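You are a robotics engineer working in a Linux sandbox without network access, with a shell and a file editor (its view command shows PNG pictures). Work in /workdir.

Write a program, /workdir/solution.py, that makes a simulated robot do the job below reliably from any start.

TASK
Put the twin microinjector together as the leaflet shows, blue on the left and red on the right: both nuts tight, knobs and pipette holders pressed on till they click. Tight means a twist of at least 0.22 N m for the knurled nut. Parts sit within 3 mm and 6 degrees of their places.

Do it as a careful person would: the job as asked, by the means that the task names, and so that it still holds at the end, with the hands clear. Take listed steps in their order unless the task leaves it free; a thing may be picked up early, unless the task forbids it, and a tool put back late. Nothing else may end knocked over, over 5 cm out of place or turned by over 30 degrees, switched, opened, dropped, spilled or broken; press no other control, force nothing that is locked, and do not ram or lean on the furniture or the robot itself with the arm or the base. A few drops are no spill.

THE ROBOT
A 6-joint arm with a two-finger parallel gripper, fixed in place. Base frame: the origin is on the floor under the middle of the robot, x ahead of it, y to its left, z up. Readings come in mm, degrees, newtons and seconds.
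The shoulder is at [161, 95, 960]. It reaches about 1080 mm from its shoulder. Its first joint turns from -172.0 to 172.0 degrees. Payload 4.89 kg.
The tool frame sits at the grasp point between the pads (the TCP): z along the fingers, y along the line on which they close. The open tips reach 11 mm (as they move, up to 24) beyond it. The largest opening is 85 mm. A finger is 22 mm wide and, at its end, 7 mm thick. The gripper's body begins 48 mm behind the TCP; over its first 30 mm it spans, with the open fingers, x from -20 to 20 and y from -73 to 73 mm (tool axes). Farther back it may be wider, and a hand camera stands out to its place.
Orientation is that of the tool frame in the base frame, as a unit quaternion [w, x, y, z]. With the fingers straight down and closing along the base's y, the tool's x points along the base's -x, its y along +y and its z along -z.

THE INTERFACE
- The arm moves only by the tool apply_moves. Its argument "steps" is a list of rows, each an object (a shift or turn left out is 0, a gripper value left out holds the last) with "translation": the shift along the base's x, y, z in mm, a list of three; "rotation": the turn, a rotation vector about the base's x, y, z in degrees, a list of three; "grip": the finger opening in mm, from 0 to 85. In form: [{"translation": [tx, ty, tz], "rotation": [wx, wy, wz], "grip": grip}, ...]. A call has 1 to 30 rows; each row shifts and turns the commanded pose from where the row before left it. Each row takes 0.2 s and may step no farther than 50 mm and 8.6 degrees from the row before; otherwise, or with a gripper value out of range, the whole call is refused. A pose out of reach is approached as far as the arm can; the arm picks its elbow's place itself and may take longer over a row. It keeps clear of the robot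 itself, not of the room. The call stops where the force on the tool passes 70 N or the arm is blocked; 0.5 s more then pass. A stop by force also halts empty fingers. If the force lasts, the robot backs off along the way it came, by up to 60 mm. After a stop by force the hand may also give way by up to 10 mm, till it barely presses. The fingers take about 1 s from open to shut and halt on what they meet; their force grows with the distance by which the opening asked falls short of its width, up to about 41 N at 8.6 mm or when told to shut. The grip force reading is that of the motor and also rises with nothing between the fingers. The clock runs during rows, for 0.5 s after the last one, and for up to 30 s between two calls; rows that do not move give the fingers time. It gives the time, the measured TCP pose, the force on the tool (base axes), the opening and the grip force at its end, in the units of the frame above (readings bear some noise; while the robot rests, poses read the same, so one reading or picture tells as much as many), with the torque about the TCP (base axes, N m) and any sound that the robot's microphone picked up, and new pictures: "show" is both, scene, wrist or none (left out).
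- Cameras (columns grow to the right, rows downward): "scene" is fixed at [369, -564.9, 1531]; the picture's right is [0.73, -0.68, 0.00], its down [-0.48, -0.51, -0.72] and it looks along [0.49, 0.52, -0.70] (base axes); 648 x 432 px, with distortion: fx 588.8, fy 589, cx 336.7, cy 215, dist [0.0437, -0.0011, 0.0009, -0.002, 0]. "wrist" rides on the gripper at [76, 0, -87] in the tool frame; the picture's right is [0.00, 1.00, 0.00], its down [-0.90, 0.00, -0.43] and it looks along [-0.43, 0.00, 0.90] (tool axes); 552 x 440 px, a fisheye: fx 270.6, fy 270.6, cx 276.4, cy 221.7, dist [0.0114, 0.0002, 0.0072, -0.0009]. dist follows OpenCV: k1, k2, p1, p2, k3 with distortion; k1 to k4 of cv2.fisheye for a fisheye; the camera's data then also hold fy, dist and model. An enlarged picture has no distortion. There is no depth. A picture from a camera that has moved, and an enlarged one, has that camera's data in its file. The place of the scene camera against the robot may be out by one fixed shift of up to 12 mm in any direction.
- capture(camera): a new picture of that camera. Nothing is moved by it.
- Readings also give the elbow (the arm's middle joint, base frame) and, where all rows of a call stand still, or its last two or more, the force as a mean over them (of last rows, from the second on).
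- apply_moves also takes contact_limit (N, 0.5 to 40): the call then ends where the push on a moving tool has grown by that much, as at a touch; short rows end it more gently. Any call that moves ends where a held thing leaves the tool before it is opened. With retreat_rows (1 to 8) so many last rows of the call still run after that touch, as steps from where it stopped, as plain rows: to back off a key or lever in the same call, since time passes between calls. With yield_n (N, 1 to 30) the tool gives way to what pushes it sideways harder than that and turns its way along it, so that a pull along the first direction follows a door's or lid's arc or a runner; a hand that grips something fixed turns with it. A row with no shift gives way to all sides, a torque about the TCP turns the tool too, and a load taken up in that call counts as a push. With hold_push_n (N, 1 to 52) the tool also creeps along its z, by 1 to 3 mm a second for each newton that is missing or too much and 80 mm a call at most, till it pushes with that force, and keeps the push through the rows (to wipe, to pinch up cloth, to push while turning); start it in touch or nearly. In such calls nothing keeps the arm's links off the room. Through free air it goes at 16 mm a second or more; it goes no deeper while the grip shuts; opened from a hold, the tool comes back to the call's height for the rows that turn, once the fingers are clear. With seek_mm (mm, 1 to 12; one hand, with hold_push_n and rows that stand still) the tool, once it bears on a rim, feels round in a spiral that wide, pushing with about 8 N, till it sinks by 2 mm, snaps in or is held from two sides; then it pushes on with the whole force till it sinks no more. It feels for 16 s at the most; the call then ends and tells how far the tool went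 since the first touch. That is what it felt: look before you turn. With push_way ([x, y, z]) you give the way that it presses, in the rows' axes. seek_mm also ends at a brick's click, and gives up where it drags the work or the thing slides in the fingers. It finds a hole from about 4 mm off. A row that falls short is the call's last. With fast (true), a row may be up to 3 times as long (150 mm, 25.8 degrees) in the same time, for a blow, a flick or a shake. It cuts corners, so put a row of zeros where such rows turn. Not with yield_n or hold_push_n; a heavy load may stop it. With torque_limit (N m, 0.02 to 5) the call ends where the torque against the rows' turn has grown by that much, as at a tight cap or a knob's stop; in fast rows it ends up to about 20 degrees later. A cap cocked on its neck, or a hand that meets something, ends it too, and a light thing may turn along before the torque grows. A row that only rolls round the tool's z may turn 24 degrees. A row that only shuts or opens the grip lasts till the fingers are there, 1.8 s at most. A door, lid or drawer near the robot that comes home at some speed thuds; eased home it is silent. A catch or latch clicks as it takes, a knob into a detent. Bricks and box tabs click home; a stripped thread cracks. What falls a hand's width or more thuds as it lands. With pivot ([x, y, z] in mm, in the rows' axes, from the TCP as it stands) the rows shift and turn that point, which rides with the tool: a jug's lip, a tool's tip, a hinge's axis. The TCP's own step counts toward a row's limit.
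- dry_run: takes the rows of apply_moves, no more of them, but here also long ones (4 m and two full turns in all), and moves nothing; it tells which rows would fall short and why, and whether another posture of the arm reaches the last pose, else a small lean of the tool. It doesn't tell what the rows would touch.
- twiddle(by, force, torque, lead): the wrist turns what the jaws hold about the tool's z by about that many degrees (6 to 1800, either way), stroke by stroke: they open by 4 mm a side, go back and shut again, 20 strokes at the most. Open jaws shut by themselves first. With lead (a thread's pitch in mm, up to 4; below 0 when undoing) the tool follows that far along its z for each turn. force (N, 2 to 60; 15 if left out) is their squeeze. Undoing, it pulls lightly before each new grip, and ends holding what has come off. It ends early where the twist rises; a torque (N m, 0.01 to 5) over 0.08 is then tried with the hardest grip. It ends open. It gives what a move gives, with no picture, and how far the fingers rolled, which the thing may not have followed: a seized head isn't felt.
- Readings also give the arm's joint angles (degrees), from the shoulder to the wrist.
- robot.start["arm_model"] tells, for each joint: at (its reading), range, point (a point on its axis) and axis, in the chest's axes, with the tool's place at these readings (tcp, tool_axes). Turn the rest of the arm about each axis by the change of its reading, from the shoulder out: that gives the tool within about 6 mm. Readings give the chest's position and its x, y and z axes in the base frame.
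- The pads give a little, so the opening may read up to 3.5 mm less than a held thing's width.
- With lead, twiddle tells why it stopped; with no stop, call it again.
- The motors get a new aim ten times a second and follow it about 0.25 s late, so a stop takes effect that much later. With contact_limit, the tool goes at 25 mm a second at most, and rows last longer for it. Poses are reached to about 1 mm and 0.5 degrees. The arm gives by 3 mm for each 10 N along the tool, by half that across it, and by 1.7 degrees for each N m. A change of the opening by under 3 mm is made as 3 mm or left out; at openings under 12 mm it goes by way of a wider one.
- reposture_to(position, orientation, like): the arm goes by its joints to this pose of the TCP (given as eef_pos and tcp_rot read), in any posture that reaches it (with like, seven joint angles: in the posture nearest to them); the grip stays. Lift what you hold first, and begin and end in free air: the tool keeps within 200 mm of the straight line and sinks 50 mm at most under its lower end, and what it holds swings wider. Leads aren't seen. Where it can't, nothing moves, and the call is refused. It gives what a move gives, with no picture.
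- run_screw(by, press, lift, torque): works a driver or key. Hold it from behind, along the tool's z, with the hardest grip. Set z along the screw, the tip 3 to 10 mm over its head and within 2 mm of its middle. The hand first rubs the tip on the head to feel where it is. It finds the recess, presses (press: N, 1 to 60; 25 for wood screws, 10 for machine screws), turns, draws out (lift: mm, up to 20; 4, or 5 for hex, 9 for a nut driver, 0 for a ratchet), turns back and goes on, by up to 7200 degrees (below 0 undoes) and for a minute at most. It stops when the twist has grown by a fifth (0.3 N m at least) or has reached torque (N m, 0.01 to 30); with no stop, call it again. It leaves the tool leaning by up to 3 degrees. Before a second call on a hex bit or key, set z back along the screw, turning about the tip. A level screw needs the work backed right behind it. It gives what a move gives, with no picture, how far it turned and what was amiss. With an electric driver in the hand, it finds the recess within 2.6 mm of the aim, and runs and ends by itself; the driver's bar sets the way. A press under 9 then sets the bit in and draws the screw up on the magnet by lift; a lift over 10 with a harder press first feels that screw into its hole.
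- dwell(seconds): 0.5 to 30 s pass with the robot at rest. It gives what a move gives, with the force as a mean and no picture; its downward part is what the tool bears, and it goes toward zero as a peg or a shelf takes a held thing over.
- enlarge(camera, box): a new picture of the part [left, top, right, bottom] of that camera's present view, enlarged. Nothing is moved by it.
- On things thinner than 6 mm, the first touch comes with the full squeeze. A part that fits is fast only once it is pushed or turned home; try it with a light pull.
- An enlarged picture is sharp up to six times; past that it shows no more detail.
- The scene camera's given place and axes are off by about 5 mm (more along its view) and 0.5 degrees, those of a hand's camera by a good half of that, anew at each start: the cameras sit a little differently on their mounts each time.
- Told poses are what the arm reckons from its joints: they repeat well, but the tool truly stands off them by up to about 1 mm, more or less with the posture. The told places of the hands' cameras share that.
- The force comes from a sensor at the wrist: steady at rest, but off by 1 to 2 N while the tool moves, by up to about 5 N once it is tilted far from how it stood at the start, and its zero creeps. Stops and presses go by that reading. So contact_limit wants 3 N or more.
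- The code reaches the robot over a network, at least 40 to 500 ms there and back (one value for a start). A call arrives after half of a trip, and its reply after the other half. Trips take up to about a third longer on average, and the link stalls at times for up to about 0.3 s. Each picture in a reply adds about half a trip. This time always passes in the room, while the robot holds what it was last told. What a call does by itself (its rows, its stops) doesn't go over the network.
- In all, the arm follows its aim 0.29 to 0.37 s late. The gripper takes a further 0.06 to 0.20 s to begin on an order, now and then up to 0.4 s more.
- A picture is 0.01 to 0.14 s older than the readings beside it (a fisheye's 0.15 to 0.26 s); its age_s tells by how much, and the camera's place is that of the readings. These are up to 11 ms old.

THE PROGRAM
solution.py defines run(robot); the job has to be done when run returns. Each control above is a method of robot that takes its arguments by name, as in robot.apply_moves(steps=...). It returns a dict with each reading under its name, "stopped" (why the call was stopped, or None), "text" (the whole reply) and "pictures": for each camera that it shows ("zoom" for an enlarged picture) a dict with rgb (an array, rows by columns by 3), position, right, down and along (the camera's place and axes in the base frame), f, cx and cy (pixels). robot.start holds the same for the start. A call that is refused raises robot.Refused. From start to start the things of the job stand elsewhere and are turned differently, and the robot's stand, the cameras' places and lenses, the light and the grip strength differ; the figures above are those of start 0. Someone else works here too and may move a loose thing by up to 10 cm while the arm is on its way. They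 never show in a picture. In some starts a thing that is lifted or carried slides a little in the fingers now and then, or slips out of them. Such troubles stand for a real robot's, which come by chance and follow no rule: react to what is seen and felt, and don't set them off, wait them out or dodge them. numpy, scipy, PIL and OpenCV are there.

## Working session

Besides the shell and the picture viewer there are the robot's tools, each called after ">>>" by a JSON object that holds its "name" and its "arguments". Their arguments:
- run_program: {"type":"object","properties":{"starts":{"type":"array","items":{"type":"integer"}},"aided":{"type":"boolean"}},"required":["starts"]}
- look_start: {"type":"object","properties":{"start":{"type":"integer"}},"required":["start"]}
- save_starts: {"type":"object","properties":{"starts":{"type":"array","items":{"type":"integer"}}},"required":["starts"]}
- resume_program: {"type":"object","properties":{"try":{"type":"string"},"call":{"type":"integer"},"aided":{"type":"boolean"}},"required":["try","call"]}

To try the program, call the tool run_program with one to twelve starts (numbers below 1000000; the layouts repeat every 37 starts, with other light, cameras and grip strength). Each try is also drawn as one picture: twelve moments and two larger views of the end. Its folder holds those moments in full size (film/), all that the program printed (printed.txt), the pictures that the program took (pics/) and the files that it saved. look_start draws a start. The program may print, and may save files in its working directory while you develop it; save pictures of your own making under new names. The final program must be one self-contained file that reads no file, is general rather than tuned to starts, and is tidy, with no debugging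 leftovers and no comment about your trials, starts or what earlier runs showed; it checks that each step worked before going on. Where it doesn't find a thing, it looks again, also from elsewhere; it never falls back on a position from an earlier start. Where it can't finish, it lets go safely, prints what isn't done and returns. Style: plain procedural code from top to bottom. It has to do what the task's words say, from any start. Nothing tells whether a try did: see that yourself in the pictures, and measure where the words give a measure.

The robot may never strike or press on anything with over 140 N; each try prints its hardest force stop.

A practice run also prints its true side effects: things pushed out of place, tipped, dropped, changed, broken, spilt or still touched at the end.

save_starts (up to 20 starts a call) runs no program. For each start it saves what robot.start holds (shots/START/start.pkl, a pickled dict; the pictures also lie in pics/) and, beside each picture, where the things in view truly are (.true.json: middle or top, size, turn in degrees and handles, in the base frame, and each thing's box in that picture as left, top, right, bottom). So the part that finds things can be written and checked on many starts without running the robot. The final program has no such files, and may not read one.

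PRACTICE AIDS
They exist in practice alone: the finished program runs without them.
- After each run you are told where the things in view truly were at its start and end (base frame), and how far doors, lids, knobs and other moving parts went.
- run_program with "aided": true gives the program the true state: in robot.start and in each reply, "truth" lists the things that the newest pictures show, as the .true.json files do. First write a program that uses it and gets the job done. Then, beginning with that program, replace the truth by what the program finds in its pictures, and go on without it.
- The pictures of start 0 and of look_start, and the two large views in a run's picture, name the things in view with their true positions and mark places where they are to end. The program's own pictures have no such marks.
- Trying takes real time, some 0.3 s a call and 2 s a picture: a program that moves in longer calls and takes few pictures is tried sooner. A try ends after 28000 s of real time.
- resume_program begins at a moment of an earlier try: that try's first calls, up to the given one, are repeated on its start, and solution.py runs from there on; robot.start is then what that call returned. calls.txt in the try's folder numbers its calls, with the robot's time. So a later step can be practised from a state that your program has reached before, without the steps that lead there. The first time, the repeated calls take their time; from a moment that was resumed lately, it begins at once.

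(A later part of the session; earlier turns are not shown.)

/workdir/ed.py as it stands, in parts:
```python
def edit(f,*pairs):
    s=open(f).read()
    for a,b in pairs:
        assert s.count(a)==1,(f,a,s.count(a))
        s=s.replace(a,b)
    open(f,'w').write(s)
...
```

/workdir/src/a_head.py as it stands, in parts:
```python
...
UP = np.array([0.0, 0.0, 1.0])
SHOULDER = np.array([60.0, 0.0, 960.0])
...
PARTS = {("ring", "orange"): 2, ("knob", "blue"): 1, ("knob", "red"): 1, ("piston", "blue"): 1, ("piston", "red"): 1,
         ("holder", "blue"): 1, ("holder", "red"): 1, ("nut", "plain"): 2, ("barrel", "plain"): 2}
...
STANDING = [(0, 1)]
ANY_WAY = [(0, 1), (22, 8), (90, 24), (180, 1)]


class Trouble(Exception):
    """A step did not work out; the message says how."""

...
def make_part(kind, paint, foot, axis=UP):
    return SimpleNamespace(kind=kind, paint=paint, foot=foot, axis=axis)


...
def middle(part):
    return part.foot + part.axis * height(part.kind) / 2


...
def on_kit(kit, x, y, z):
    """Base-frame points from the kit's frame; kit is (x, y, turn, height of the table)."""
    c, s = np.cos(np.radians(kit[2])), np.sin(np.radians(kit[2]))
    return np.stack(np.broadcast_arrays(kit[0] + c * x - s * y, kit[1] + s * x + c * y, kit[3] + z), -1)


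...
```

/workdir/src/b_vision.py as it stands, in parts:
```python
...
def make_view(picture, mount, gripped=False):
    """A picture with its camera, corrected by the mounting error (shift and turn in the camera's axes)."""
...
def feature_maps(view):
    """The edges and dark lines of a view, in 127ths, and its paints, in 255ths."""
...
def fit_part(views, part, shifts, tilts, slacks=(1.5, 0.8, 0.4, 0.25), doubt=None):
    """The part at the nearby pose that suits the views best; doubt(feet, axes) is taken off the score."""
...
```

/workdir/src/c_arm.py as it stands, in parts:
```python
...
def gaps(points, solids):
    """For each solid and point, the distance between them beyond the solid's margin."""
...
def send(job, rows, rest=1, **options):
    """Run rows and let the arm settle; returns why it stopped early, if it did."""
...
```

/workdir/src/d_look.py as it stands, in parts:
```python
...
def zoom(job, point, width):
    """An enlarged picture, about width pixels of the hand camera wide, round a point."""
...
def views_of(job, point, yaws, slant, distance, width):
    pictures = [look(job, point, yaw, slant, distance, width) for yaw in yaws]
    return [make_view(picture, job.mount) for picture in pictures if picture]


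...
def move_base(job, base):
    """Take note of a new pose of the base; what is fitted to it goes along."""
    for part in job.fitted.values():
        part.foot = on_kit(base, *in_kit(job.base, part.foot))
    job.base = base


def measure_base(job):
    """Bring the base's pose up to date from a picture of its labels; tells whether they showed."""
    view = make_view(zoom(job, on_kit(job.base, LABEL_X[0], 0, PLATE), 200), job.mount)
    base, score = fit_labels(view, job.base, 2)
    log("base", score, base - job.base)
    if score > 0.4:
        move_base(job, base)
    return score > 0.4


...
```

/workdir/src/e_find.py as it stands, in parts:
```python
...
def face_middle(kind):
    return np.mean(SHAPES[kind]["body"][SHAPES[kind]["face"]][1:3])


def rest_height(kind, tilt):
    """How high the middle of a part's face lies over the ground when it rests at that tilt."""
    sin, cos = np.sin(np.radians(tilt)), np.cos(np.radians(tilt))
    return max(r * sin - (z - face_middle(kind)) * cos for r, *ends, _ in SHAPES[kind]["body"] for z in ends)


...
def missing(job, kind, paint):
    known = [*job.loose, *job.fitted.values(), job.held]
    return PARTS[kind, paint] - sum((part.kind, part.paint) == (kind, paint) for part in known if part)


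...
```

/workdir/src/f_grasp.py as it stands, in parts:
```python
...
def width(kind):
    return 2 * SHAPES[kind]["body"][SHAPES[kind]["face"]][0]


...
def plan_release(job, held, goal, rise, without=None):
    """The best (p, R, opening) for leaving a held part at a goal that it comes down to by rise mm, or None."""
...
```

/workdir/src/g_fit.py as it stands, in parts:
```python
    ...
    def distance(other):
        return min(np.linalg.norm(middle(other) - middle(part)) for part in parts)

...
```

```bash
cd /workdir && cat src/e_find.py src/f_grasp.py
```

```text
def ground(job, points):
    """The height of what lies under each point: the base's plate, the board or the table."""
    x, y, _ = np.moveaxis(in_kit(job.kit, points), -1, 0)
    on_board = (x > BOARD_X[0]) & (x < BOARD_X[1]) & (np.abs(y) < BOARD_Y[1])
    on_plate = (np.abs(in_kit(job.base, points)[..., :2]) < BASE_HALVES).all(-1)
    return job.kit[3] + np.where(on_plate, PLATE, BOARD * on_board)


def face_middle(kind):
    return np.mean(SHAPES[kind]["body"][SHAPES[kind]["face"]][1:3])


def rest_height(kind, tilt):
    """How high the middle of a part's face lies over the ground when it rests at that tilt."""
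    sin, cos = np.sin(np.radians(tilt)), np.cos(np.radians(tilt))
    return max(r * sin - (z - face_middle(kind)) * cos for r, *ends, _ in SHAPES[kind]["body"] for z in ends)


def clutter(views, paint, points):
    """How much curved outline of a paint the views show round each point."""
    total, cover = np.zeros(len(points)), np.zeros(len(points))
    for view in views:
        if paint not in view.maps:
            lines, paints = feature_maps(view)
            edges = lines[::2, ::2, :2] / np.float32(127)
            strength = np.linalg.norm(edges, axis=2)
            weight = strength ** 2 * cv2.dilate(paints[..., PAINTS.index(paint)], np.ones((3, 3))) / 255
            spread = cv2.GaussianBlur(np.dstack([edges, strength]) * weight[..., None], (0, 0), 7)[::2, ::2]
            view.maps[paint] = spread[..., 2] - np.linalg.norm(spread[..., :2], axis=2)
        pixels = project(view, points)
        inside = in_picture(view, pixels) & ((points - view.eye) @ view.axes[:, 2] > 0)
        columns, rows = np.int32(pixels[inside] / 4).T
        total[inside] += np.sqrt(np.maximum(view.maps[paint][rows, columns], 0))
        cover += inside
    return total / np.maximum(cover, 3)


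def settle(job, views, part):
    """Refine a rough pose; a part that all but stands upright on the ground or in its stand is taken to do so."""
    part = fit_part(views, part, np.eye(3) * 2.5, frame_along(part.axis).T[:2] * 7, (2, 1.2, 0.7, 0.4))
    floor = job.kit[3] + STAND_FLOOR if part.kind == "holder" else ground(job, part.foot)
    if angle(part.axis, UP) < 9 and abs(part.foot[2] - floor) < 3:
        upright = make_part(part.kind, part.paint, np.r_[middle(part)[:2], floor])
        return fit_part(views, upright, np.eye(3)[:2], [], (0.7, 0.4))
    return part


def best_way_up(job, views, part):
    """The part as found or end for end, whichever suits the views better; a ring is the same either way."""
    if part.kind == "ring":
        return part if part.axis[2] >= 0 else settle(job, views, upended(part))
    return max(part, settle(job, views, upended(part)), key=lambda pose: pose.score)


def candidates(job, views, kind, paint, tilts, area):
    """The few places and poses in an area at which the views best show such a part, best first."""
    spots = on_kit(job.kit, *np.meshgrid(*(np.arange(*span, 3.5) for span in area)), 0).reshape(-1, 3)
    spots[:, 2] = ground(job, spots)
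    solids = as_arrays(fixed_solids(job.kit, job.base)[2:] + known_solids(job))
    feet, axes = [], []
    for tilt, headings in tilts:
        faces = spots + UP * rest_height(kind, tilt)
        faces = faces[np.argsort(-clutter(views, paint, faces))[:5000 if paint == "plain" else 400]]
        faces = faces[gaps(faces, solids).min(0) > -2]
        for heading in np.linspace(0, 360, headings, endpoint=False):
            axis = turn(UP, job.kit[2] + heading) @ turn([0, 1, 0], tilt) @ UP
            feet.append(faces - axis * face_middle(kind))
            axes.append(np.tile(axis, (len(faces), 1)))
    if kind == "holder":
        feet.append(on_kit(job.kit, *HOLDER_STANDS[paint], STAND_FLOOR)[None])
        axes.append(UP[None])
    feet, axes = np.vstack(feet), np.vstack(axes)
    scores = part_score(views, kind, paint, feet, axes, 2)
    found = []
    for _ in range(min(PARTS[kind, paint] + len(tilts), len(feet))):
        best = np.argmax(scores)
        found.append(settle(job, views, make_part(kind, paint, feet[best], axes[best])))
        scores[(np.linalg.norm(feet - feet[best], axis=1) < 20) & (axes @ axes[best] > 0.8)] = -1
    return sorted(found, key=lambda part: -part.score)


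def missing(job, kind, paint):
    known = [*job.loose, *job.fitted.values(), job.held]
    return PARTS[kind, paint] - sum((part.kind, part.paint) == (kind, paint) for part in known if part)


def close_look(job, part):
    """Find out from close by, and from three sides, how a part rests."""
    views = views_of(job, middle(part), (-40, 5, 50), 40, 190, 100 + height(part.kind))
    if len(views) < 2:
        return None
    area = in_kit(job.kit, middle(part))[:2, None] + [-20, 20]
    poses = [settle(job, views, part)] + candidates(job, views, part.kind, part.paint, ANY_WAY, area)
    part = best_way_up(job, views, max(poses, key=lambda pose: pose.score))
    log("    close", round(part.score, 2), in_kit(job.kit, middle(part)), round(angle(part.axis, UP)), truth_of(part))
    return part


def overlaps(job, part):
    taken = known_solids(job)
    return bool(taken) and gaps(np.vstack([part_points(part), middle(part)]), as_arrays(taken)).min() < -5


def map_parts(job, views, area):
    """Add the parts that the views show to the map: first those that stand, then those that lean or lie."""
    for tilts, (kind, paint) in product((STANDING, ANY_WAY), PARTS):
        usual = SHAPES[kind]["score"]
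        for part in candidates(job, views, kind, paint, tilts, area) if missing(job, kind, paint) else []:
            log("  cand", kind, paint, round(part.score, 2), in_kit(job.kit, middle(part)), round(angle(part.axis, UP)))
            if not missing(job, kind, paint) or part.score < 0.2 * usual or overlaps(job, part):
                continue
            part = best_way_up(job, views, part)
            if part.score < 0.6 * usual or part.axis[2] < 1:
                part = close_look(job, part) or part
            if part.score > 0.55 * usual and not overlaps(job, part):
                job.loose.append(part)


def survey(job, go):
    """Map the loose parts afresh; for those that do not show, look again from other sides and farther afield."""
    job.loose, job.mapped = [], False
    if job.gap < 85 and not job.held:
        stand_clear(job)
        set_grip(job, 85)
    for xs, ys, yaws, area in (((-10, 180), (-330, -110, 110, 330), (-40, 0, 40), ((-160, 290), (-480, 480))),
                               ((-140, 30, 200), (-500, -300, -100, 100, 300, 500), (-70, 15, 70), ((-280, 380), (-640, 640)))):
        views = []
        for k, (y, x) in enumerate((y, x) for n, y in enumerate(ys) for x in xs[::(-1) ** n]):
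            views += views_of(job, on_kit(job.kit, x, y, 25), np.array(yaws[::(-1) ** k]) + 7 * (go % 3), 34, 295, 240)
        map_parts(job, views, area)
        if not any(missing(job, *sort) for sort in PARTS):
            job.mapped = True
            return
    raise Trouble("not to be found: " + ", ".join(f"{paint} {kind}" for kind, paint in PARTS if missing(job, kind, paint)))


# ---------------------------------------------------------------- choosing a grasp and picking up

def width(kind):
    return 2 * SHAPES[kind]["body"][SHAPES[kind]["face"]][0]


def holds(part):
    """Ways to have a part in the fingers, as (cost, its pose in the tool frame), best first."""
    low, high = FITS[part.kind]["pads"]
    _, z0, z1, _ = SHAPES[part.kind]["body"][SHAPES[part.kind]["face"]]
    tip, half = fingertip(width(part.kind)), (high - low) / 2
    leans = (-90, *range(-72, 73, 8), 90) if part.axis[2] > -0.5 else (-132, -124, -116, 116, 124, 132)
    ways = []
    for lean, aside, depth in product(leans, (0, -4, 4, -7, 7), half * np.array([1, 0.7, 0.4, 0.25, 0])):
        axis = UP @ tool_axes(0, lean)
        foot = np.array([aside, 0, tip - depth]) - axis * (low + half)
        x, _, z = (foot + axis * np.arange(z0 + 0.25, z1, 0.5)[:, None]).T
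        cover = 0.5 * np.sum((np.abs(x) < 9.5) & (z < tip - 2.5 * abs(axis[0])) & (z > tip - 38))
        if cover >= 3:
            cost = 0.3 * abs(lean) + 0.5 * abs(aside) + 20 * max(1 - cover / (2 * half), 0) + 3 * (1 - depth / half)
            ways.append((cost, make_part(part.kind, part.paint, foot, axis)))
    return sorted(ways, key=lambda way: way[0])


def poses_round(part, held):
    """Tool poses, all round the part's axis, at which a part held that way is at the part's pose."""
    for roll in range(0, 360, 15):
        R = frame_along(part.axis) @ turn(UP, roll) @ frame_along(held.axis).T
        yield part.foot - R @ held.foot, R


def crowding(p, R, kind, opening, others, with_part):
    """The cost of gripping at a pose and of the open hand's way in and out; infinite if anything is in the way."""
    shut = hand_points(int(width(kind)))
    room = gaps(p + shut @ R.T, others).min(1)
    if room.min() < 0 or clearance(p, R, shut[:1], others) < 0:
        return np.inf
    for back in (0, 12, 25, 45, STAND_OFF):
        around = gaps(p - back * R[:, 2] + hand_points(opening) @ R.T, with_part).min(1)
        if around.min() < 0:
            return np.inf
        room = np.minimum(room, around[:len(room)])
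    return 0.25 * np.sum(np.maximum(6 - room[2:], 0) ** 2)


def plan_release(job, held, goal, rise, without=None):
    """The best (p, R, opening) for leaving a held part at a goal that it comes down to by rise mm, or None."""
    others, with_part = obstacles(job, without), obstacles(job, without, part_solids(goal, 0.5))
    plans = [(0.04 * angle(-R[:, 0], turn(UP, job.base[2])[:, 0]), p, R) for p, R in poses_round(goal, held)
             if reachable(p, R) and reachable(p + UP * rise, R) and reachable(p - STAND_OFF * R[:, 2], R)]
    least, best = np.inf, None
    opening = int(width(held.kind) + 9)
    for total, p, R in sorted(plans, key=lambda plan: plan[0]):
        if total < least:
            total += crowding(p, R, held.kind, opening, others, with_part)
        if total < least:
            least, best = total, (p, R, opening)
    return best


def plan_grasp(job, part, goal, rise):
    """The best (p, R, opening) for gripping a part so that it can be left at the goal, or None."""
    others, with_part = obstacles(job, part), obstacles(job, part, part_solids(part, 1))
    least, best = np.inf, None
    for cost, held in holds(part):
        if cost > least:
            break
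        picks = []
        for p, R in poses_round(part, held):
            if reachable(p, R, 800) and reachable(p - STAND_OFF * R[:, 2], R) and reachable(p + UP * 60, R):
                picks += [(cost + 0.02 * abs(tool_roll(p, R) + 10) + extra, p, R, int(width(part.kind) + play))
                          for play, extra in ((14, 0), (8, 3))]
        releasable = False
        for total, p, R, opening in sorted(picks, key=lambda pick: pick[0]):
            if total < least:
                total += crowding(p, R, part.kind, opening, others, with_part)
            if total < least:
                releasable = releasable or plan_release(job, held, goal, rise, part)
                if not releasable:
                    break
                least, best = total, (p, R, opening)
    log("plan", part.kind, least, best and (round(angle(-best[1][:, 2], part.axis)), round(angle(-best[1][:, 2], UP)), round(tool_roll(*best[:2])), best[2]))
    return best


def holding(job):
    return job.held is not None and abs(job.reply["finger_gap"] - width(job.held.kind) + 0.7) < 3.7 and job.reply["grip_force"] > 1.5


def pick_up(job, part, grasp):
    """Look at the part once more from just off the grasp, then take it and lift it."""
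    p, R, opening = grasp
    set_grip(job, opening)
    travel(job, p - STAND_OFF * R[:, 2], R)
    view = make_view(zoom(job, middle(part), 100 + height(part.kind)), job.mount)
    found = fit_part([view], part, np.eye(3)[:2] * 1.5, [], (1.2, 0.7, 0.4))
    log("pre", part.kind, found.score, found.foot - part.foot, middle(found), truth_of(found))
    if found.score < 0.35 * SHAPES[part.kind]["score"] or np.linalg.norm(found.foot - part.foot) > 4:
        raise Lost(f"the {part.kind} is no longer where it was seen")
    p = p + found.foot - part.foot
    shift(job, p - (STAND_OFF - 5) * R[:, 2] - job.p)
    shift(job, p - job.p, step=5, contact_limit=5)
    if np.linalg.norm(p - job.p) > 3:
        shift(job, -STAND_OFF * R[:, 2])
        raise Lost(f"the fingers met something on their way to the {part.kind}")
    set_grip(job, FITS[part.kind]["grip"])
    across = np.array([1, 0, 1])
    job.held = make_part(part.kind, part.paint, (found.foot - job.p) @ job.R * across, unit(part.axis @ job.R * across))
    job.loose = [other for other in job.loose if other is not part]
    log("grip", job.reply["finger_gap"], job.reply["grip_force"], job.force, job.p - p, job.held.foot)
    stop = holding(job) and shift(job, UP * 30, step=8)
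    if not holding(job):
        job.held = None
        set_grip(job, opening)
        shift(job, -STAND_OFF * R[:, 2])
        raise Lost(f"the {part.kind} did not come up with the fingers")
    if stop:
        raise Trouble(f"the lift was cut short: {stop}")


def measure_held(job):
    """See how the part sits in the fingers; it is taken to have slid, shifted or tipped only where that clearly shows."""
    part, closing = carried(job), job.R[:, 1]
    view = make_view(zoom(job, job.p + job.R[:, 2] * 22, 170), job.mount, gripped=True)
    level, across = np.mean(FITS[part.kind]["pads"]), unit(cross(closing, part.axis))

    def doubt(feet, axes):
        moved = feet - part.foot + (axes - part.axis) * level
        offs = np.stack([moved @ part.axis / 0.7, moved @ across / 1.0, (axes - part.axis) @ across / 0.026]) ** 2
        return 0.06 * (offs / (1 + offs)).sum(0)

    feet = part.foot + part.axis * np.arange(-14, 8, 0.5)[:, None]
    scores = part_score([view], part.kind, part.paint, feet, np.tile(part.axis, (len(feet), 1)), 0.8)
    slid = make_part(part.kind, part.paint, feet[np.argmax(scores)], part.axis)
    fits = [fit_part([view], start, [part.axis * slide, across * drift, closing * 0.4], [across * tip, closing * 0.3],
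                     (2, 1, 0.5, 0.3, 0.2)[2 * (tip * slide * drift < 1):], doubt)
            for start, slide, drift, tip in ((part, 0.5, 0.7, 1.2), (slid, 1.5, 0.7, 1.2), (part, 0.5, 4, 1.2),
                                             (part, 0.7, 1.5, 7), (part, 4, 3, 6))]
    found = max(fits, key=lambda fit: seen([view], fit, 0.3) - doubt(fit.foot[None], fit.axis[None])[0])
    log("held", part.kind, round(float(found.score), 2), np.round((found.foot - part.foot) @ job.R, 1), round(float(np.degrees(cross(part.axis, found.axis) @ closing)), 1), middle(found), truth_of(found))
    DEV["held"].append((len(DEV["pics"]) - 1, part, job.R.copy()))
    if found.score < 0.35 * SHAPES[part.kind]["score"] or not holding(job):
        raise Trouble(f"the {part.kind} is not to be made out in the fingers")
    job.held = make_part(part.kind, part.paint, (found.foot - job.p) @ job.R, found.axis @ job.R)
```

```bash
cd /workdir && cat src/g_fit.py src/zz_dev.py; cat ed.py lg.sh; cat ex9.py; cat st.py
```

```text
# ---------------------------------------------------------------- setting parts down and fitting them

def plan_descent(job, goal, rise):
    """The (p, R, opening) from which to lower the held part to a goal, or None; the fingers may stop it a little short."""
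    for short in (0, 2.5, 7):
        plan = plan_release(job, job.held, make_part(goal.kind, goal.paint, goal.foot + UP * short, goal.axis), rise - short)
        if plan:
            return plan[0] + UP * (rise - short), *plan[1:]
    return None


def hover(job, goal, rise):
    """Bring the held part over a goal, measured in the fingers; returns the opening with which to let it go."""
    for _ in range(3):
        plan = plan_descent(job, goal, rise)
        if not plan:
            break
        p, R, opening = plan
        travel(job, p, R)
        measure_held(job)
        if np.linalg.norm(carried(job).foot - goal.foot - UP * rise) < 4 and angle(carried(job).axis, goal.axis) < 2:
            return opening
    raise Trouble(f"the {goal.kind} sits badly in the fingers")


def aim(job, foot):
    """Bring the held part's foot down to a point. Small steps are lost in the joints' play, so it takes detours."""
    shift(job, (foot - carried(job).foot) * [1, 1, 0])
    stop = shift(job, UP * (foot[2] - carried(job).foot[2]), step=5, rest=2, contact_limit=5)
    for tries in range(10):
        miss, detour = foot - carried(job).foot, np.array([2.5, 2.5, 4])
        if stop or np.linalg.norm(miss * [1, 1, 0.25]) < 0.3 + 0.03 * tries:
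            break
        ways = (detour, 0.7 * miss - detour * [1, 1, 0], -detour * UP)
        stop = send(job, [row for way in ways for row in ({"translation": way.tolist()}, {}, {})], rest=0, contact_limit=5)
    log("aim", tries, stop, carried(job).foot - foot, angle(carried(job).axis, UP))


def enter(job, mouth, bottom):
    """Lower the held part through a mouth until it bears; returns the force that the tool read while it hung free."""
    aim(job, mouth + UP * 2.5)
    free, job.clicked = job.force, False
    if not shift(job, -UP * 8, step=2, rest=0, contact_limit=4):
        shift(job, UP * (bottom - 1 - carried(job).foot[2]), step=5, rest=2, contact_limit=4)
    log("touch", carried(job).foot - mouth, "bottom", bottom - mouth[2], job.force - free, job.reply["torque"])
    if abs(carried(job).foot[2] - mouth[2]) < 4.5:
        send(job, [{}] * 3, rest=0, hold_push_n=8, seek_mm=3, push_way=[0, 0, -1])
        log("SEEK", carried(job).foot - mouth, job.force - free, job.reply["stopped"], job.reply["text"][-60:])
    off = carried(job).foot - mouth
    if off[2] > -4.5 or np.linalg.norm(off[:2]) > 4.5:
        shift(job, UP * (HOVER - off[2]), step=8)
        raise Trouble(f"the {job.held.kind} does not find its way in")
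    return free


def push(job, force, lowest, free):
    """Push down in short steps, yielding sideways, then ease off. Tells whether it clicked or bore that force."""
    bears = False
    for _ in range(45):
        load = job.force - free
        bears = job.clicked or load[2] > force
        if bears or job.p[2] < lowest:
            break
        shift(job, 0.08 * load * [1, 1, 0] - UP * np.clip((force - load[2]) / 2.5, 1.5, 4), rest=2)
        log("  push", job.p[2] - lowest, job.force - free, job.clicked)
    for _ in range(4):
        if job.force[2] - free[2] > 2.5:
            shift(job, UP * (job.force[2] - free[2] - 1) / 2.4, rest=2)
    return bears


def let_go(job, opening):
    job.held = None
    set_grip(job, opening)
    shift(job, -STAND_OFF * job.R[:, 2], step=15)


def spare_places(job, part):
    """Poses in which a part could be set down with room all round: upright ones first, then lying ones."""
    solids = as_arrays(fixed_solids(job.kit, job.base)[2:] + known_solids(job, part))
    spots = on_kit(job.kit, *np.meshgrid(np.arange(-30, 131, 20), np.arange(-320, 321, 20)), BOARD).reshape(-1, 3)
    merit = np.minimum(gaps(spots, solids).min(0), 80) - 0.2 * np.maximum(np.linalg.norm(spots - SHOULDER, axis=1) - 720, 0)
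    spot = spots[np.argmax(merit)]
    stand = on_kit(job.kit, *HOLDER_STANDS[part.paint], STAND_FLOOR) if part.kind == "holder" else spot
    places = [make_part(part.kind, part.paint, stand)]
    for heading in (90, -90, 0, 180):
        axis = turn(UP, job.kit[2] + heading)[:, 0]
        places.append(make_part(part.kind, part.paint, spot + UP * rest_height(part.kind, 90) - axis * face_middle(part.kind), axis))
    return places


def set_aside(job):
    """Put the held part down, so that it can be gripped anew."""
    for goal in spare_places(job, job.held):
        plan = plan_descent(job, goal, HOVER)
        if plan:
            p, R, opening = plan
            travel(job, p, R)
            if goal.kind == "holder" and goal.axis[2] == 1:
                enter(job, goal.foot + UP * (STAND_TOP - STAND_FLOOR), goal.foot[2])
            elif not shift(job, -UP * (HOVER + 10), step=3, contact_limit=4):
                raise Trouble(f"the {goal.kind} finds nothing to rest on")
            log("aside", goal.kind, goal.axis, carried(job).foot - goal.foot)
            let_go(job, opening)
            part = close_look(job, goal)
            if not part or part.score < 0.55 * SHAPES[goal.kind]["score"]:
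                job.loose.append(goal)
                raise Lost(f"the {goal.kind} did not stay where it was put down")
            job.loose.append(part)
            return
    raise Trouble(f"there is no way to put the {job.held.kind} down")


def place_of(job, kind, side, level):
    x, y = FITS[kind]["at"]
    paint = side if (kind, side) in PARTS else "orange" if kind == "ring" else "plain"
    return make_part(kind, paint, on_kit(job.base, x, y * SIDES[side], FITS[kind][level]))


def rise_for(kind):
    return FITS[kind]["mouth"] - FITS[kind]["rest"] + HOVER


def rearrange(job, parts):
    """Set one of some awkward parts down in the open, or else a neighbour that is in the way; tells whether it could."""
    def distance(other):
        return min(np.linalg.norm(middle(other) - middle(part)) for part in parts)

    neighbours = sorted((other for other in job.loose if 0 < distance(other) < 100), key=distance)
    for part in parts + neighbours:
        for place in spare_places(job, part):
            grasp = np.linalg.norm(place.foot - part.foot) > 5 and plan_grasp(job, part, place, HOVER)
            if grasp:
                pick_up(job, part, grasp)
                set_aside(job)
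                return True
    return False


def fetch(job, kind, side):
    """Pick up a part of the sort needed, in a way that lets it be fitted."""
    goal = place_of(job, kind, side, "rest")
    for _ in range(4):
        parts = sorted((part for part in job.loose if (part.kind, part.paint) == (kind, goal.paint)),
                       key=lambda part: -SIDES[side] * in_kit(job.kit, part.foot)[1])
        for part in parts:
            grasp = part.axis[2] > -0.5 and plan_grasp(job, part, goal, rise_for(kind))
            if grasp:
                return pick_up(job, part, grasp)
        if not parts or not rearrange(job, parts):
            break
    raise Lost(f"the {kind} cannot be gripped where it is")


def play_of(job, kind, side):
    """How far a fitted part, which has some play in its seat, stands off the seat's axis; None if it does not show."""
    part = place_of(job, kind, side, "seat")
    found = fit_part([make_view(zoom(job, middle(part), 130), job.mount)], part, np.eye(3)[:2] * 0.6, [], (0.7, 0.4, 0.25))
    log("play", kind, found.score, found.foot - part.foot, job.fitted[kind, side].foot - part.foot)
    play = found.foot - part.foot
    return play if found.score > 0.5 * SHAPES[kind]["score"] and np.linalg.norm(play) < 2.5 else None


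def line_up(job, kind, side):
    """Bring the held part over its place; returns the point where it enters and the opening with which to let it go."""
    for last_go in (False, True):
        opening = hover(job, place_of(job, kind, side, "rest"), rise_for(kind))
        labels_seen = measure_base(job)
        play = play_of(job, FITS[kind]["on"], side) if "on" in FITS[kind] else np.zeros(3)
        if last_go or labels_seen and play is not None:
            return place_of(job, kind, side, "mouth").foot + (0 if play is None else np.clip(play, -1.2, 1.2)), opening
        if not labels_seen:
            base_has_moved(job)
        if play is None:
            inspect(job, FITS[kind]["on"], side)


def insert(job, kind, side):
    """Set the held part into its place and push it as far as it goes in the fingers."""
    mouth, opening = line_up(job, kind, side)
    rest = place_of(job, kind, side, "rest")
    free = enter(job, mouth, rest.foot[2])
    bears = push(job, FITS[kind]["push"], job.p[2] + rest.foot[2] - 7 - carried(job).foot[2], free)
    log("pushed", carried(job).foot - rest.foot, job.force - free, job.clicked, bears)
    if not bears and kind != "knob" or kind == "nut" and carried(job).foot[2] > rest.foot[2] + 9:
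        shift(job, UP * (mouth[2] + HOVER - carried(job).foot[2]), step=8)
        raise Trouble(f"the {kind} did not come to bear where it should")
    job.fitted[kind, side] = rest
    let_go(job, opening)


def reach_over(job, kind, side, tips, opening):
    """Stand the hand upright over a place; returns where the tool must be for its tips to be that high on the part."""
    part = job.fitted[kind, side]
    p = np.r_[place_of(job, kind, side, "seat").foot[:2], part.foot[2] + tips]
    travel(job, p + UP * STAND_OFF, tool_axes(job.base[2], 0))
    set_grip(job, opening)
    return p


def tighten(job, side, back_first):
    """Run the nut down its thread; tells whether the twist was reached."""
    p = reach_over(job, "nut", side, 13 + fingertip(width("nut")), 56)
    shift(job, p + UP * 22 - job.p)
    if shift(job, p - job.p, step=5, rest=2, contact_limit=5):
        shift(job, UP * STAND_OFF)
        raise Trouble("the fingers met something on their way to the nut")
    if back_first:
        note(job, job.robot.twiddle(by=-450, force=30, lead=-NUT_PITCH))
        set_grip(job, 56)
    tight = False
    for _ in range(6):
        reply = note(job, job.robot.twiddle(by=540, force=20, torque=NUT_TORQUE, lead=NUT_PITCH))
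        log("twiddle", job.p - p, reply.get("fingers rolled"), reply.get("heard"), reply["stopped"])
        tight = "rose to the torque asked" in reply["text"]
        if tight or reply["stopped"] or job.p[2] < p[2] - 7.5:
            break
    job.gap = int(job.reply["finger_gap"])
    shift(job, UP * STAND_OFF, step=15)
    return tight


def press(job, kind, side):
    """Press a part home from above with the fingertips; tells whether it clicked or bore the whole force."""
    opening = 14 if kind == "ring" else 0
    p = reach_over(job, kind, side, height(kind) + fingertip(opening), opening)
    shift(job, p + UP * 8 - job.p, rest=2)
    free = job.force
    shift(job, -UP * 14, step=2, rest=2, contact_limit=4)
    proud = job.fitted[kind, side].foot[2] - place_of(job, kind, side, "seat").foot[2]
    bears = push(job, 15 if kind in ("ring", "barrel") else 52, p[2] - proud - 6, free)
    log("pressed", job.p - p, proud, job.clicked, bears)
    shift(job, UP * 35)
    return bears


def inspect(job, kind, side):
    """Look at a place; returns how far above its seat the part is."""
    seat, fit = place_of(job, kind, side, "seat"), FITS[kind]
    feet = seat.foot + UP * np.arange(-1.5, fit["mouth"] - fit["seat"] + 2, 0.5)[:, None]
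    for yaws in ((10, -45), (-15, -70, 35)):
        views = views_of(job, middle(seat) + UP * 4, [SIDES[side] * yaw for yaw in yaws], 48, 190, 110 + height(kind))
        scores = part_score(views, kind, seat.paint, feet, np.tile(UP, (len(feet), 1)), 0.8)
        part = fit_part(views, make_part(kind, seat.paint, feet[np.argmax(scores)]), np.eye(3) * 0.7,
                        np.eye(3)[:2] * 1.5, (0.7, 0.4))
        log("inspect", kind, side, part.score, part.foot - seat.foot, angle(part.axis, UP), truth_of(part))
        DEV["seated"].append((len(DEV["pics"]) - len(views), len(views), seat))
        if part.score > 0.4 * SHAPES[kind]["score"] and np.linalg.norm((part.foot - seat.foot)[:2]) < 3:
            job.fitted[kind, side] = part
            return part.foot[2] - seat.foot[2]
    if base_has_moved(job):
        return inspect(job, kind, side)
    del job.fitted[kind, side]
    job.done.discard((kind, side))
    raise Lost(f"the {kind} is not in its place")


def install(job, kind, side):
    """One go at a step of the leaflet, from whatever state the last go left."""
    if (kind, side) not in job.fitted:
        if not job.held:
            fetch(job, kind, side)
        insert(job, kind, side)
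    fast = kind != "nut" and (job.clicked or kind not in CLICKING)
    for again in (False, True):
        if kind == "nut":
            fast = tighten(job, side, back_first=fast)
        elif again:
            fast = press(job, kind, side)
        if inspect(job, kind, side) < 2 and fast:
            job.done.add((kind, side))
            return
    raise Trouble(f"the {kind} is not home")


# ---------------------------------------------------------------- the job

def begin(robot):
    job = SimpleNamespace(robot=robot, clicked=False, held=None, gap=85, mount=np.zeros(6), kit=None, loose=[],
                          fitted={}, done=set(), mapped=False)
    note(job, robot.start)
    camera = robot.start["pictures"]["wrist"]
    job.camera = dict(camera, position=(camera["position"] - job.p) @ job.R,
                      **{name: camera[name] @ job.R for name in ("right", "down", "along")})
    return job


def steps_left(job):
    return [step for step in product(FITS, SIDES) if step not in job.done]


def account_for_drop(job, side):
    """The part has left the fingers; if that was over its place, it may have dropped into it."""
    last = carried(job)
    place, job.held = place_of(job, last.kind, side, "rest"), None
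    if np.linalg.norm((last.foot - place.foot)[:2]) > 25 or (last.kind, side) in job.fitted:
        job.mapped = False
    else:
        job.fitted[last.kind, side] = place
        inspect(job, last.kind, side)


def take_step(job, kind, side, go):
    """One go at a step of the leaflet; what has gone astray is looked for first, and a poor grip is taken anew."""
    try:
        if job.held and not holding(job):
            account_for_drop(job, side)
        if not job.mapped:
            survey(job, go)
        if job.held and (go % 4 == 3 or job.held.kind != kind):
            set_aside(job)
        log("====", kind, side)
        install(job, kind, side)
    except Trouble as trouble:
        print(f"{side} {kind}: {trouble}")
        log("TROUBLE", trouble)
        job.mapped = job.mapped and not isinstance(trouble, Lost)


def assemble(job):
    """Work through the leaflet, always at the first step that is not done."""
    goes = Counter()
    while steps_left(job):
        kind, side = steps_left(job)[0]
        if goes[kind, side] == 12:
            raise Trouble(f"the {side} {kind} cannot be fitted")
        take_step(job, kind, side, goes[kind, side])
        goes[kind, side] += 1


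def wind_up(job):
    """Put down whatever is still in the fingers, going by the map as it is, and take the hand clear."""
    job.mapped = True
    for action in (set_aside, stand_clear) if holding(job) else (stand_clear,):
        try:
            action(job)
        except (Trouble, job.robot.Refused) as trouble:
            print(f"While winding up: {trouble}")


def run(robot):
    job = begin(robot)
    try:
        calibrate(job)
        log("cal", job.kit, job.mount)
        DEV["kit"], DEV["mount"], DEV["first"] = job.kit, job.mount, len(DEV["pics"])
        assemble(job)
    except (Trouble, robot.Refused) as trouble:
        print(f"Giving up: {trouble}")
    if job.kit is not None:
        wind_up(job)
    left = ", ".join(f"{side} {kind}" for kind, side in steps_left(job))
    print(f"Not done: {left}" if left else "The injector is assembled.")


# ---- dev only
import pickle, time, traceback
np.set_printoptions(precision=2, suppress=True, linewidth=170)
DEV = dict(pics=[], truth={}, log=[], calls=0, held=[], seated=[])
def log(*a):
    DEV["log"].append(f"[{DEV['calls']} p{len(DEV['pics'])}] " + " ".join(str(np.round(x, 2)) if isinstance(x, (float, np.floating)) else str(x) for x in a))
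    open("log.txt", "a").write(DEV["log"][-1] + "\n")
def truth_of(part):
    T = [t for t in (DEV["pics"][-1]["truth"] or []) if part.kind in t["name"] and (part.paint not in SIDES or part.paint in t["name"])]
    if not T: return ""
    t = min(T, key=lambda t: np.linalg.norm(middle(part) - t["centre"]))
    return f"true {t['centre']} {t['tilt']}"
class Spy:
    def __init__(s, robot):
        s.r = robot; s.start = robot.start; s.Refused = robot.Refused; DEV["start_truth"] = robot.start.get("truth")
    def __getattr__(s, name):
        def call(**k):
            r = getattr(s.r, name)(**k); DEV["calls"] += 1
            if "eef_pos" in r: DEV["pose"] = (r["eef_pos"], r["tcp_rot"]); DEV["time"] = r["time_s"]
            if r.get("heard"): log("HEARD", r["heard"])
            if (r.get("stopped") and "changed by as much" not in r["stopped"]) or "short" in r["text"]: log("STOP", name, r.get("stopped"), r["text"][-150:] if "short" in r["text"] else "")
            for t in r.get("truth") or []:
                DEV["truth"].setdefault(t["name"], [])
                if not any(np.linalg.norm(np.subtract(t["centre"], c)) < 3 for _, c in DEV["truth"][t["name"]]): DEV["truth"][t["name"]].append((DEV["calls"], t["centre"]))
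            for pic in (r.get("pictures") or {}).values():
                d = dict(pic); d["rgb"] = cv2.imencode(".png", d["rgb"])[1]; d["truth"] = r.get("truth"); d["pose"] = DEV.get("pose"); d["call"] = DEV["calls"]
                DEV["pics"].append(d)
            return r
        return call
_run = run
def run(robot):
    t0, c0 = time.time(), time.process_time()
    try:
        _run(Spy(robot))
    except Exception:
        print(traceback.format_exc()[-600:])
    finally:
        log("real", time.time() - t0, "cpu", time.process_time() - c0, "sim", DEV.get("time"))
        pickle.dump(DEV, open("dev.pkl", "wb"))
def edit(f,*pairs):
    s=open(f).read()
    for a,b in pairs:
        assert s.count(a)==1,(f,a,s.count(a))
        s=s.replace(a,b)
    open(f,'w').write(s)
def between(f,a,b):
    s=open(f).read();return s[s.index(a):s.index(b,s.index(a))] if b else s[s.index(a):]
#!/bin/sh
# usage: lg.sh run [pattern]
for d in runs/$1*; do echo "## $d"; grep -E '^\[' $d/log.txt | grep -E -e "${2:-.}" | grep -v -E -e "${3:-  cand|  push}" | cut -c1-${W:-170}; done


# ---- practice harness: let parts fall during the carry, to exercise the recovery code
_travel, _install = travel, install
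HARNESS = dict(step=None, plan=None)
DROP_KINDS = list(FITS)
def install(job, kind, side):
    if HARNESS["plan"] is None:
        HARNESS["rng"] = np.random.default_rng(int(abs(job.mount[0]) * 1e6))
        HARNESS["plan"] = {(k, list(SIDES)[HARNESS["rng"].integers(2)]) for k in DROP_KINDS}
    HARNESS["step"] = kind, side
    _install(job, kind, side)
def travel(job, p, R):
    if job.held and HARNESS["step"] in HARNESS["plan"]:
        HARNESS["plan"].remove(HARNESS["step"])
        rows = rows_along(route(job, p, R, 30))
        k = int(HARNESS["rng"].integers(2, len(rows)))
        rows = rows[:k + 1]
        rows[k - 2]["grip"] = float(width(job.held.kind) + 10)
        send(job, rows, rest=2)
        log("DROP", job.held.kind, in_kit(job.kit, carried(job).foot))
        set_grip(job, FITS[job.held.kind]["grip"])
        raise Trouble("the held thing left the tool")
    _travel(job, p, R)
import re,sys,glob,numpy as np
S={}
def vec(t): return np.array(t.split(),float)
for d in sorted(sum((glob.glob(f'runs/{a}*') for a in sys.argv[1:]),[])):
    kind=None
    for l in open(d+'/log.txt'):
        m=re.match(r'\[\d+ p\d+\] (\S+) (.*)',l)
        if not m: continue
        w,r=m.groups();V=[vec(t) for t in re.findall(r'\[([-\d. e]+)\]',r)];T=r.split()
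        if w=='====': kind=T[0]
        add=lambda k,v:S.setdefault(k,{}).setdefault(kind,[]).append(v)
        if w=='pre': add('pre score',float(T[1]));add('pre shift',np.linalg.norm(V[0]))
        if w=='held':
            add('held score',float(T[1]));add('held shift',np.linalg.norm(V[0]))
            if np.linalg.norm(V[0])>1.5: print(d,l.strip()[:150])
        if w=='inspect': add('insp score',float(T[2]));add('insp z',V[0][2]);add('insp xy',np.linalg.norm(V[0][:2]));add('insp tilt',float(r.split(']')[1].split()[0]))
        if w=='play': add('play score',float(T[1]));add('play',np.linalg.norm(V[0]))
        if w=='base': add('base score',float(T[0]));add('base shift',np.linalg.norm(V[0][:2]))
        if w=='grip': add('gap',float(T[0]));add('grip force',float(T[1]))
        if w=='aim': add('aim tries',float(T[0]))
        if w=='pushed': add('pushed z',V[0][2]);add('pushed xy',np.linalg.norm(V[0][:2]))
for k,v in S.items(): print('%-11s'%k,'  '.join('%s %.2f/%.2f/%.2f'%(n[:3],min(x),np.median(x),max(x)) for n,x in v.items()))
```

```bash
cd /workdir && rm -rf src_v3 && cp -r src src_v3 && python - <<'E'
from ed import *
edit('src/d_look.py',
('''    """Bring the base's pose up to date from a picture of its labels; tells whether they showed."""''',
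 '''    """Bring the base's pose up to date from a picture of its labels; tells whether they showed about where expected."""'''),
('''    if score > 0.4:
        move_base(job, base)
    return score > 0.4
''','''    if score < 0.4 or np.abs(base - job.base).max() > 5:
        return False
    move_base(job, base)
    return True
'''))
edit('src/g_fit.py',
('''    neighbours = sorted((other for other in job.loose if 0 < distance(other) < 100), key=distance)
    for part in parts + neighbours:
''','''    neighbours = [other for other in job.loose if 0 < distance(other) < 100 and not in_stand(other)]
    for part in parts + sorted(neighbours, key=distance):
'''),
('''            if goal.kind == "holder" and goal.axis[2] == 1:
''','''            if in_stand(goal):
'''),
('''def set_aside(job):''','''def in_stand(part):
    return part.kind == "holder" and part.axis[2] == 1


def set_aside(job):'''))
E
cat src/[a-y]_*.py | grep -v -E '^\s*(log\(|DEV\[)' | awk 'length>120{print NR": "length": "$0}'; python -m pyflakes --version; python -m pycodestyle --version
```

```text
190: 122:     """The edge and dark-line vectors at some pixels, spread by blur pixels. The maps are kept in bytes to save memory."""
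194: 123:         lines = cv2.GaussianBlur(feature_maps(view)[0] * np.float32(np.hypot(blur, 1) / 127), (0, 0), blur)[::step, ::step]
243: 140:         shown = np.array(shown) * ((np.abs(points[:, 1]) < r - 1.4) | (points[:, 2] < z0 - 1) | (points[:, 2] > z1 + 1) | (role == "paint"))
416: 121:     boxes = [((-11, 11), (y, y + 7.5), (tip - 38, tip), 4), ((-7.5, 7.5), (y + 7.5, y + 13.5), (tip - 42, tip - 6.5), 6),
417: 124:              ((-14, 14), (y + 2, y + 33), (tip - 58, tip - 44), 8), ((-19.5, 19.5), (18, 63 + y / 4), (-100, tip - 56), 12),
486: 121:     x, y, z = (np.abs(np.float32(way @ points.T - np.sum(way * middles, 1)[:, None])) for way in np.moveaxis(axes, 2, 0))
835: 128:                                ((-140, 30, 200), (-500, -300, -100, 100, 300, 500), (-70, 15, 70), ((-280, 380), (-640, 640)))):
843: 123:     raise Trouble("not to be found: " + ", ".join(f"{paint} {kind}" for kind, paint in PARTS if missing(job, kind, paint)))
931: 133:     return job.held is not None and abs(job.reply["finger_gap"] - width(job.held.kind) + 0.7) < 3.7 and job.reply["grip_force"] > 1.5
964: 122:     """See how the part sits in the fingers; it is taken to have slid, shifted or tipped only where that clearly shows."""
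990: 123:     """The (p, R, opening) from which to lower the held part to a goal, or None; the fingers may stop it a little short."""
992: 125:         plan = plan_release(job, job.held, make_part(goal.kind, goal.paint, goal.foot + UP * short, goal.axis), rise - short)
1021: 123:         stop = send(job, [row for way in ways for row in ({"translation": way.tolist()}, {}, {})], rest=0, contact_limit=5)
1064: 124:     merit = np.minimum(gaps(spots, solids).min(0), 80) - 0.2 * np.maximum(np.linalg.norm(spots - SHOULDER, axis=1) - 720, 0)
1070: 133:         places.append(make_part(part.kind, part.paint, spot + UP * rest_height(part.kind, 90) - axis * face_middle(part.kind), axis))
1110: 121:     """Set one of some awkward parts down in the open, or else a neighbour that is in the way; tells whether it could."""
1143: 123:     found = fit_part([make_view(zoom(job, middle(part), 130), job.mount)], part, np.eye(3)[:2] * 0.6, [], (0.7, 0.4, 0.25))
python3.13: No module named pyflakes
python3.13: No module named pycodestyle
```

```bash
cd /workdir && python - <<'E'
from ed import *
edit('src/b_vision.py',
('''    """The edge and dark-line vectors at some pixels, spread by blur pixels. The maps are kept in bytes to save memory."""''',
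 '''    """The edge and dark-line vectors at some pixels, spread by blur pixels; the maps are kept as bytes."""'''),
('''        lines = cv2.GaussianBlur(feature_maps(view)[0] * np.float32(np.hypot(blur, 1) / 127), (0, 0), blur)[::step, ::step]
''','''        lines = feature_maps(view)[0] * np.float32(np.hypot(blur, 1) / 127)
        lines = cv2.GaussianBlur(lines, (0, 0), blur)[::step, ::step]
'''),
('''        shown = np.array(shown) * ((np.abs(points[:, 1]) < r - 1.4) | (points[:, 2] < z0 - 1) | (points[:, 2] > z1 + 1) | (role == "paint"))
''','''        off_pads = (np.abs(points[:, 1]) < r - 1.4) | (points[:, 2] < z0 - 1) | (points[:, 2] > z1 + 1)
        shown = np.array(shown) * (off_pads | (role == "paint"))
'''))
edit('src/c_arm.py',
('''    boxes = [((-11, 11), (y, y + 7.5), (tip - 38, tip), 4), ((-7.5, 7.5), (y + 7.5, y + 13.5), (tip - 42, tip - 6.5), 6),
             ((-14, 14), (y + 2, y + 33), (tip - 58, tip - 44), 8), ((-19.5, 19.5), (18, 63 + y / 4), (-100, tip - 56), 12),
             ((-19.5, 19.5), (0, 20), (-99, -48.5), 8), ((-36, 36), (0, 36), (-155, -99), 15),
             ((-54, -30), (0, 15), (-123, -82), 12), ((30, 98), (0, 14), (-117, -82), 12)]
''','''    boxes = [((-11, 11), (y, y + 7.5), (tip - 38, tip), 4),
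             ((-7.5, 7.5), (y + 7.5, y + 13.5), (tip - 42, tip - 6.5), 6),
             ((-14, 14), (y + 2, y + 33), (tip - 58, tip - 44), 8),
             ((-19.5, 19.5), (18, 63 + y / 4), (-100, tip - 56), 12),
             ((-19.5, 19.5), (0, 20), (-99, -48.5), 8),
             ((-36, 36), (0, 36), (-155, -99), 15),
             ((-54, -30), (0, 15), (-123, -82), 12),
             ((30, 98), (0, 14), (-117, -82), 12)]
'''),
('''    x, y, z = (np.abs(np.float32(way @ points.T - np.sum(way * middles, 1)[:, None])) for way in np.moveaxis(axes, 2, 0))
''','''    x, y, z = (np.abs(np.float32(way @ points.T - np.sum(way * middles, 1)[:, None]))
               for way in np.moveaxis(axes, 2, 0))
'''))
edit('src/d_look.py',
('''    """Bring the base's pose up to date from a picture of its labels; tells whether they showed about where expected."""''',
 '''    """Bring the base's pose up to date from a picture of its labels; tells whether they were about where expected."""'''))
edit('src/e_find.py',
('''    for xs, ys, yaws, area in (((-10, 180), (-330, -110, 110, 330), (-40, 0, 40), ((-160, 290), (-480, 480))),
                               ((-140, 30, 200), (-500, -300, -100, 100, 300, 500), (-70, 15, 70), ((-280, 380), (-640, 640)))):
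''','''    for xs, ys, yaws, area in SWEEPS:
'''),
('''            views += views_of(job, on_kit(job.kit, x, y, 25), np.array(yaws[::(-1) ** k]) + 7 * (go % 3), 34, 295, 240)
''','''            headings = np.array(yaws[::(-1) ** k]) + 7 * (go % 3)
            views += views_of(job, on_kit(job.kit, x, y, 25), headings, 34, 295, 240)
'''),
('''        if not any(missing(job, *sort) for sort in PARTS):
            job.mapped = True
            return
    raise Trouble("not to be found: " + ", ".join(f"{paint} {kind}" for kind, paint in PARTS if missing(job, kind, paint)))
''','''        wanting = [f"{paint} {kind}" for kind, paint in PARTS if missing(job, kind, paint)]
        if not wanting:
            job.mapped = True
            return
    raise Trouble("not to be found: " + ", ".join(wanting))
'''))
edit('src/a_head.py',
('''ANY_WAY = [(0, 1), (22, 8), (90, 24), (180, 1)]
''','''ANY_WAY = [(0, 1), (22, 8), (90, 24), (180, 1)]
# The search over the board, then over the table round it: the xs and ys looked at, the headings, the area covered.
SWEEPS = [((-10, 180), (-330, -110, 110, 330), (-40, 0, 40), ((-160, 290), (-480, 480))),
          ((-140, 30, 200), (-500, -300, -100, 100, 300, 500), (-70, 15, 70), ((-280, 380), (-640, 640)))]
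'''))
edit('src/f_grasp.py',
('''    return job.held is not None and abs(job.reply["finger_gap"] - width(job.held.kind) + 0.7) < 3.7 and job.reply["grip_force"] > 1.5
''','''    """Whether the opening and the grip force bear out that the part is in the fingers."""
    return (job.held is not None and abs(job.reply["finger_gap"] - width(job.held.kind) + 0.7) < 3.7
            and job.reply["grip_force"] > 1.5)
'''),
('''    """See how the part sits in the fingers; it is taken to have slid, shifted or tipped only where that clearly shows."""''',
 '''    """See how the part sits in the fingers; it counts as slid, shifted or tipped only where that clearly shows."""'''))
edit('src/g_fit.py',
('''    """The (p, R, opening) from which to lower the held part to a goal, or None; the fingers may stop it a little short."""''',
 '''    """The (p, R, opening) from which to lower the held part to a goal or a little short of it, or None."""'''),
('''        plan = plan_release(job, job.held, make_part(goal.kind, goal.paint, goal.foot + UP * short, goal.axis), rise - short)
''','''        end = make_part(goal.kind, goal.paint, goal.foot + UP * short, goal.axis)
        plan = plan_release(job, job.held, end, rise - short)
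'''),
('''        stop = send(job, [row for way in ways for row in ({"translation": way.tolist()}, {}, {})], rest=0, contact_limit=5)
''','''        rows = [row for way in ways for row in ({"translation": way.tolist()}, {}, {})]
        stop = send(job, rows, rest=0, contact_limit=5)
'''),
('''    merit = np.minimum(gaps(spots, solids).min(0), 80) - 0.2 * np.maximum(np.linalg.norm(spots - SHOULDER, axis=1) - 720, 0)
    spot = spots[np.argmax(merit)]
''','''    stretch = np.maximum(np.linalg.norm(spots - SHOULDER, axis=1) - 720, 0)
    spot = spots[np.argmax(np.minimum(gaps(spots, solids).min(0), 80) - 0.2 * stretch)]
'''),
('''        places.append(make_part(part.kind, part.paint, spot + UP * rest_height(part.kind, 90) - axis * face_middle(part.kind), axis))
''','''        foot = spot + UP * rest_height(part.kind, 90) - axis * face_middle(part.kind)
        places.append(make_part(part.kind, part.paint, foot, axis))
'''),
('''    """Set one of some awkward parts down in the open, or else a neighbour that is in the way; tells whether it could."""''',
 '''    """Set one of some awkward parts down in the open, or else a neighbour in its way; tells whether it could."""'''),
('''    found = fit_part([make_view(zoom(job, middle(part), 130), job.mount)], part, np.eye(3)[:2] * 0.6, [], (0.7, 0.4, 0.25))
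''','''    view = make_view(zoom(job, middle(part), 130), job.mount)
    found = fit_part([view], part, np.eye(3)[:2] * 0.6, [], (0.7, 0.4, 0.25))
'''))
E
cat src/[a-y]_*.py | grep -v -E '^\s*(log\(|DEV\[)' | awk 'length>120{print NR": "length": "$0}'; sh build.sh; df -h /workdir | tail -1; free -m
```

```text
/dev/vda        252G  5.5G   76G   7% /
               total        used        free      shared  buff/cache   available
Mem:            3984         373        3226          13         621        3610
Swap:              0           0           0
```

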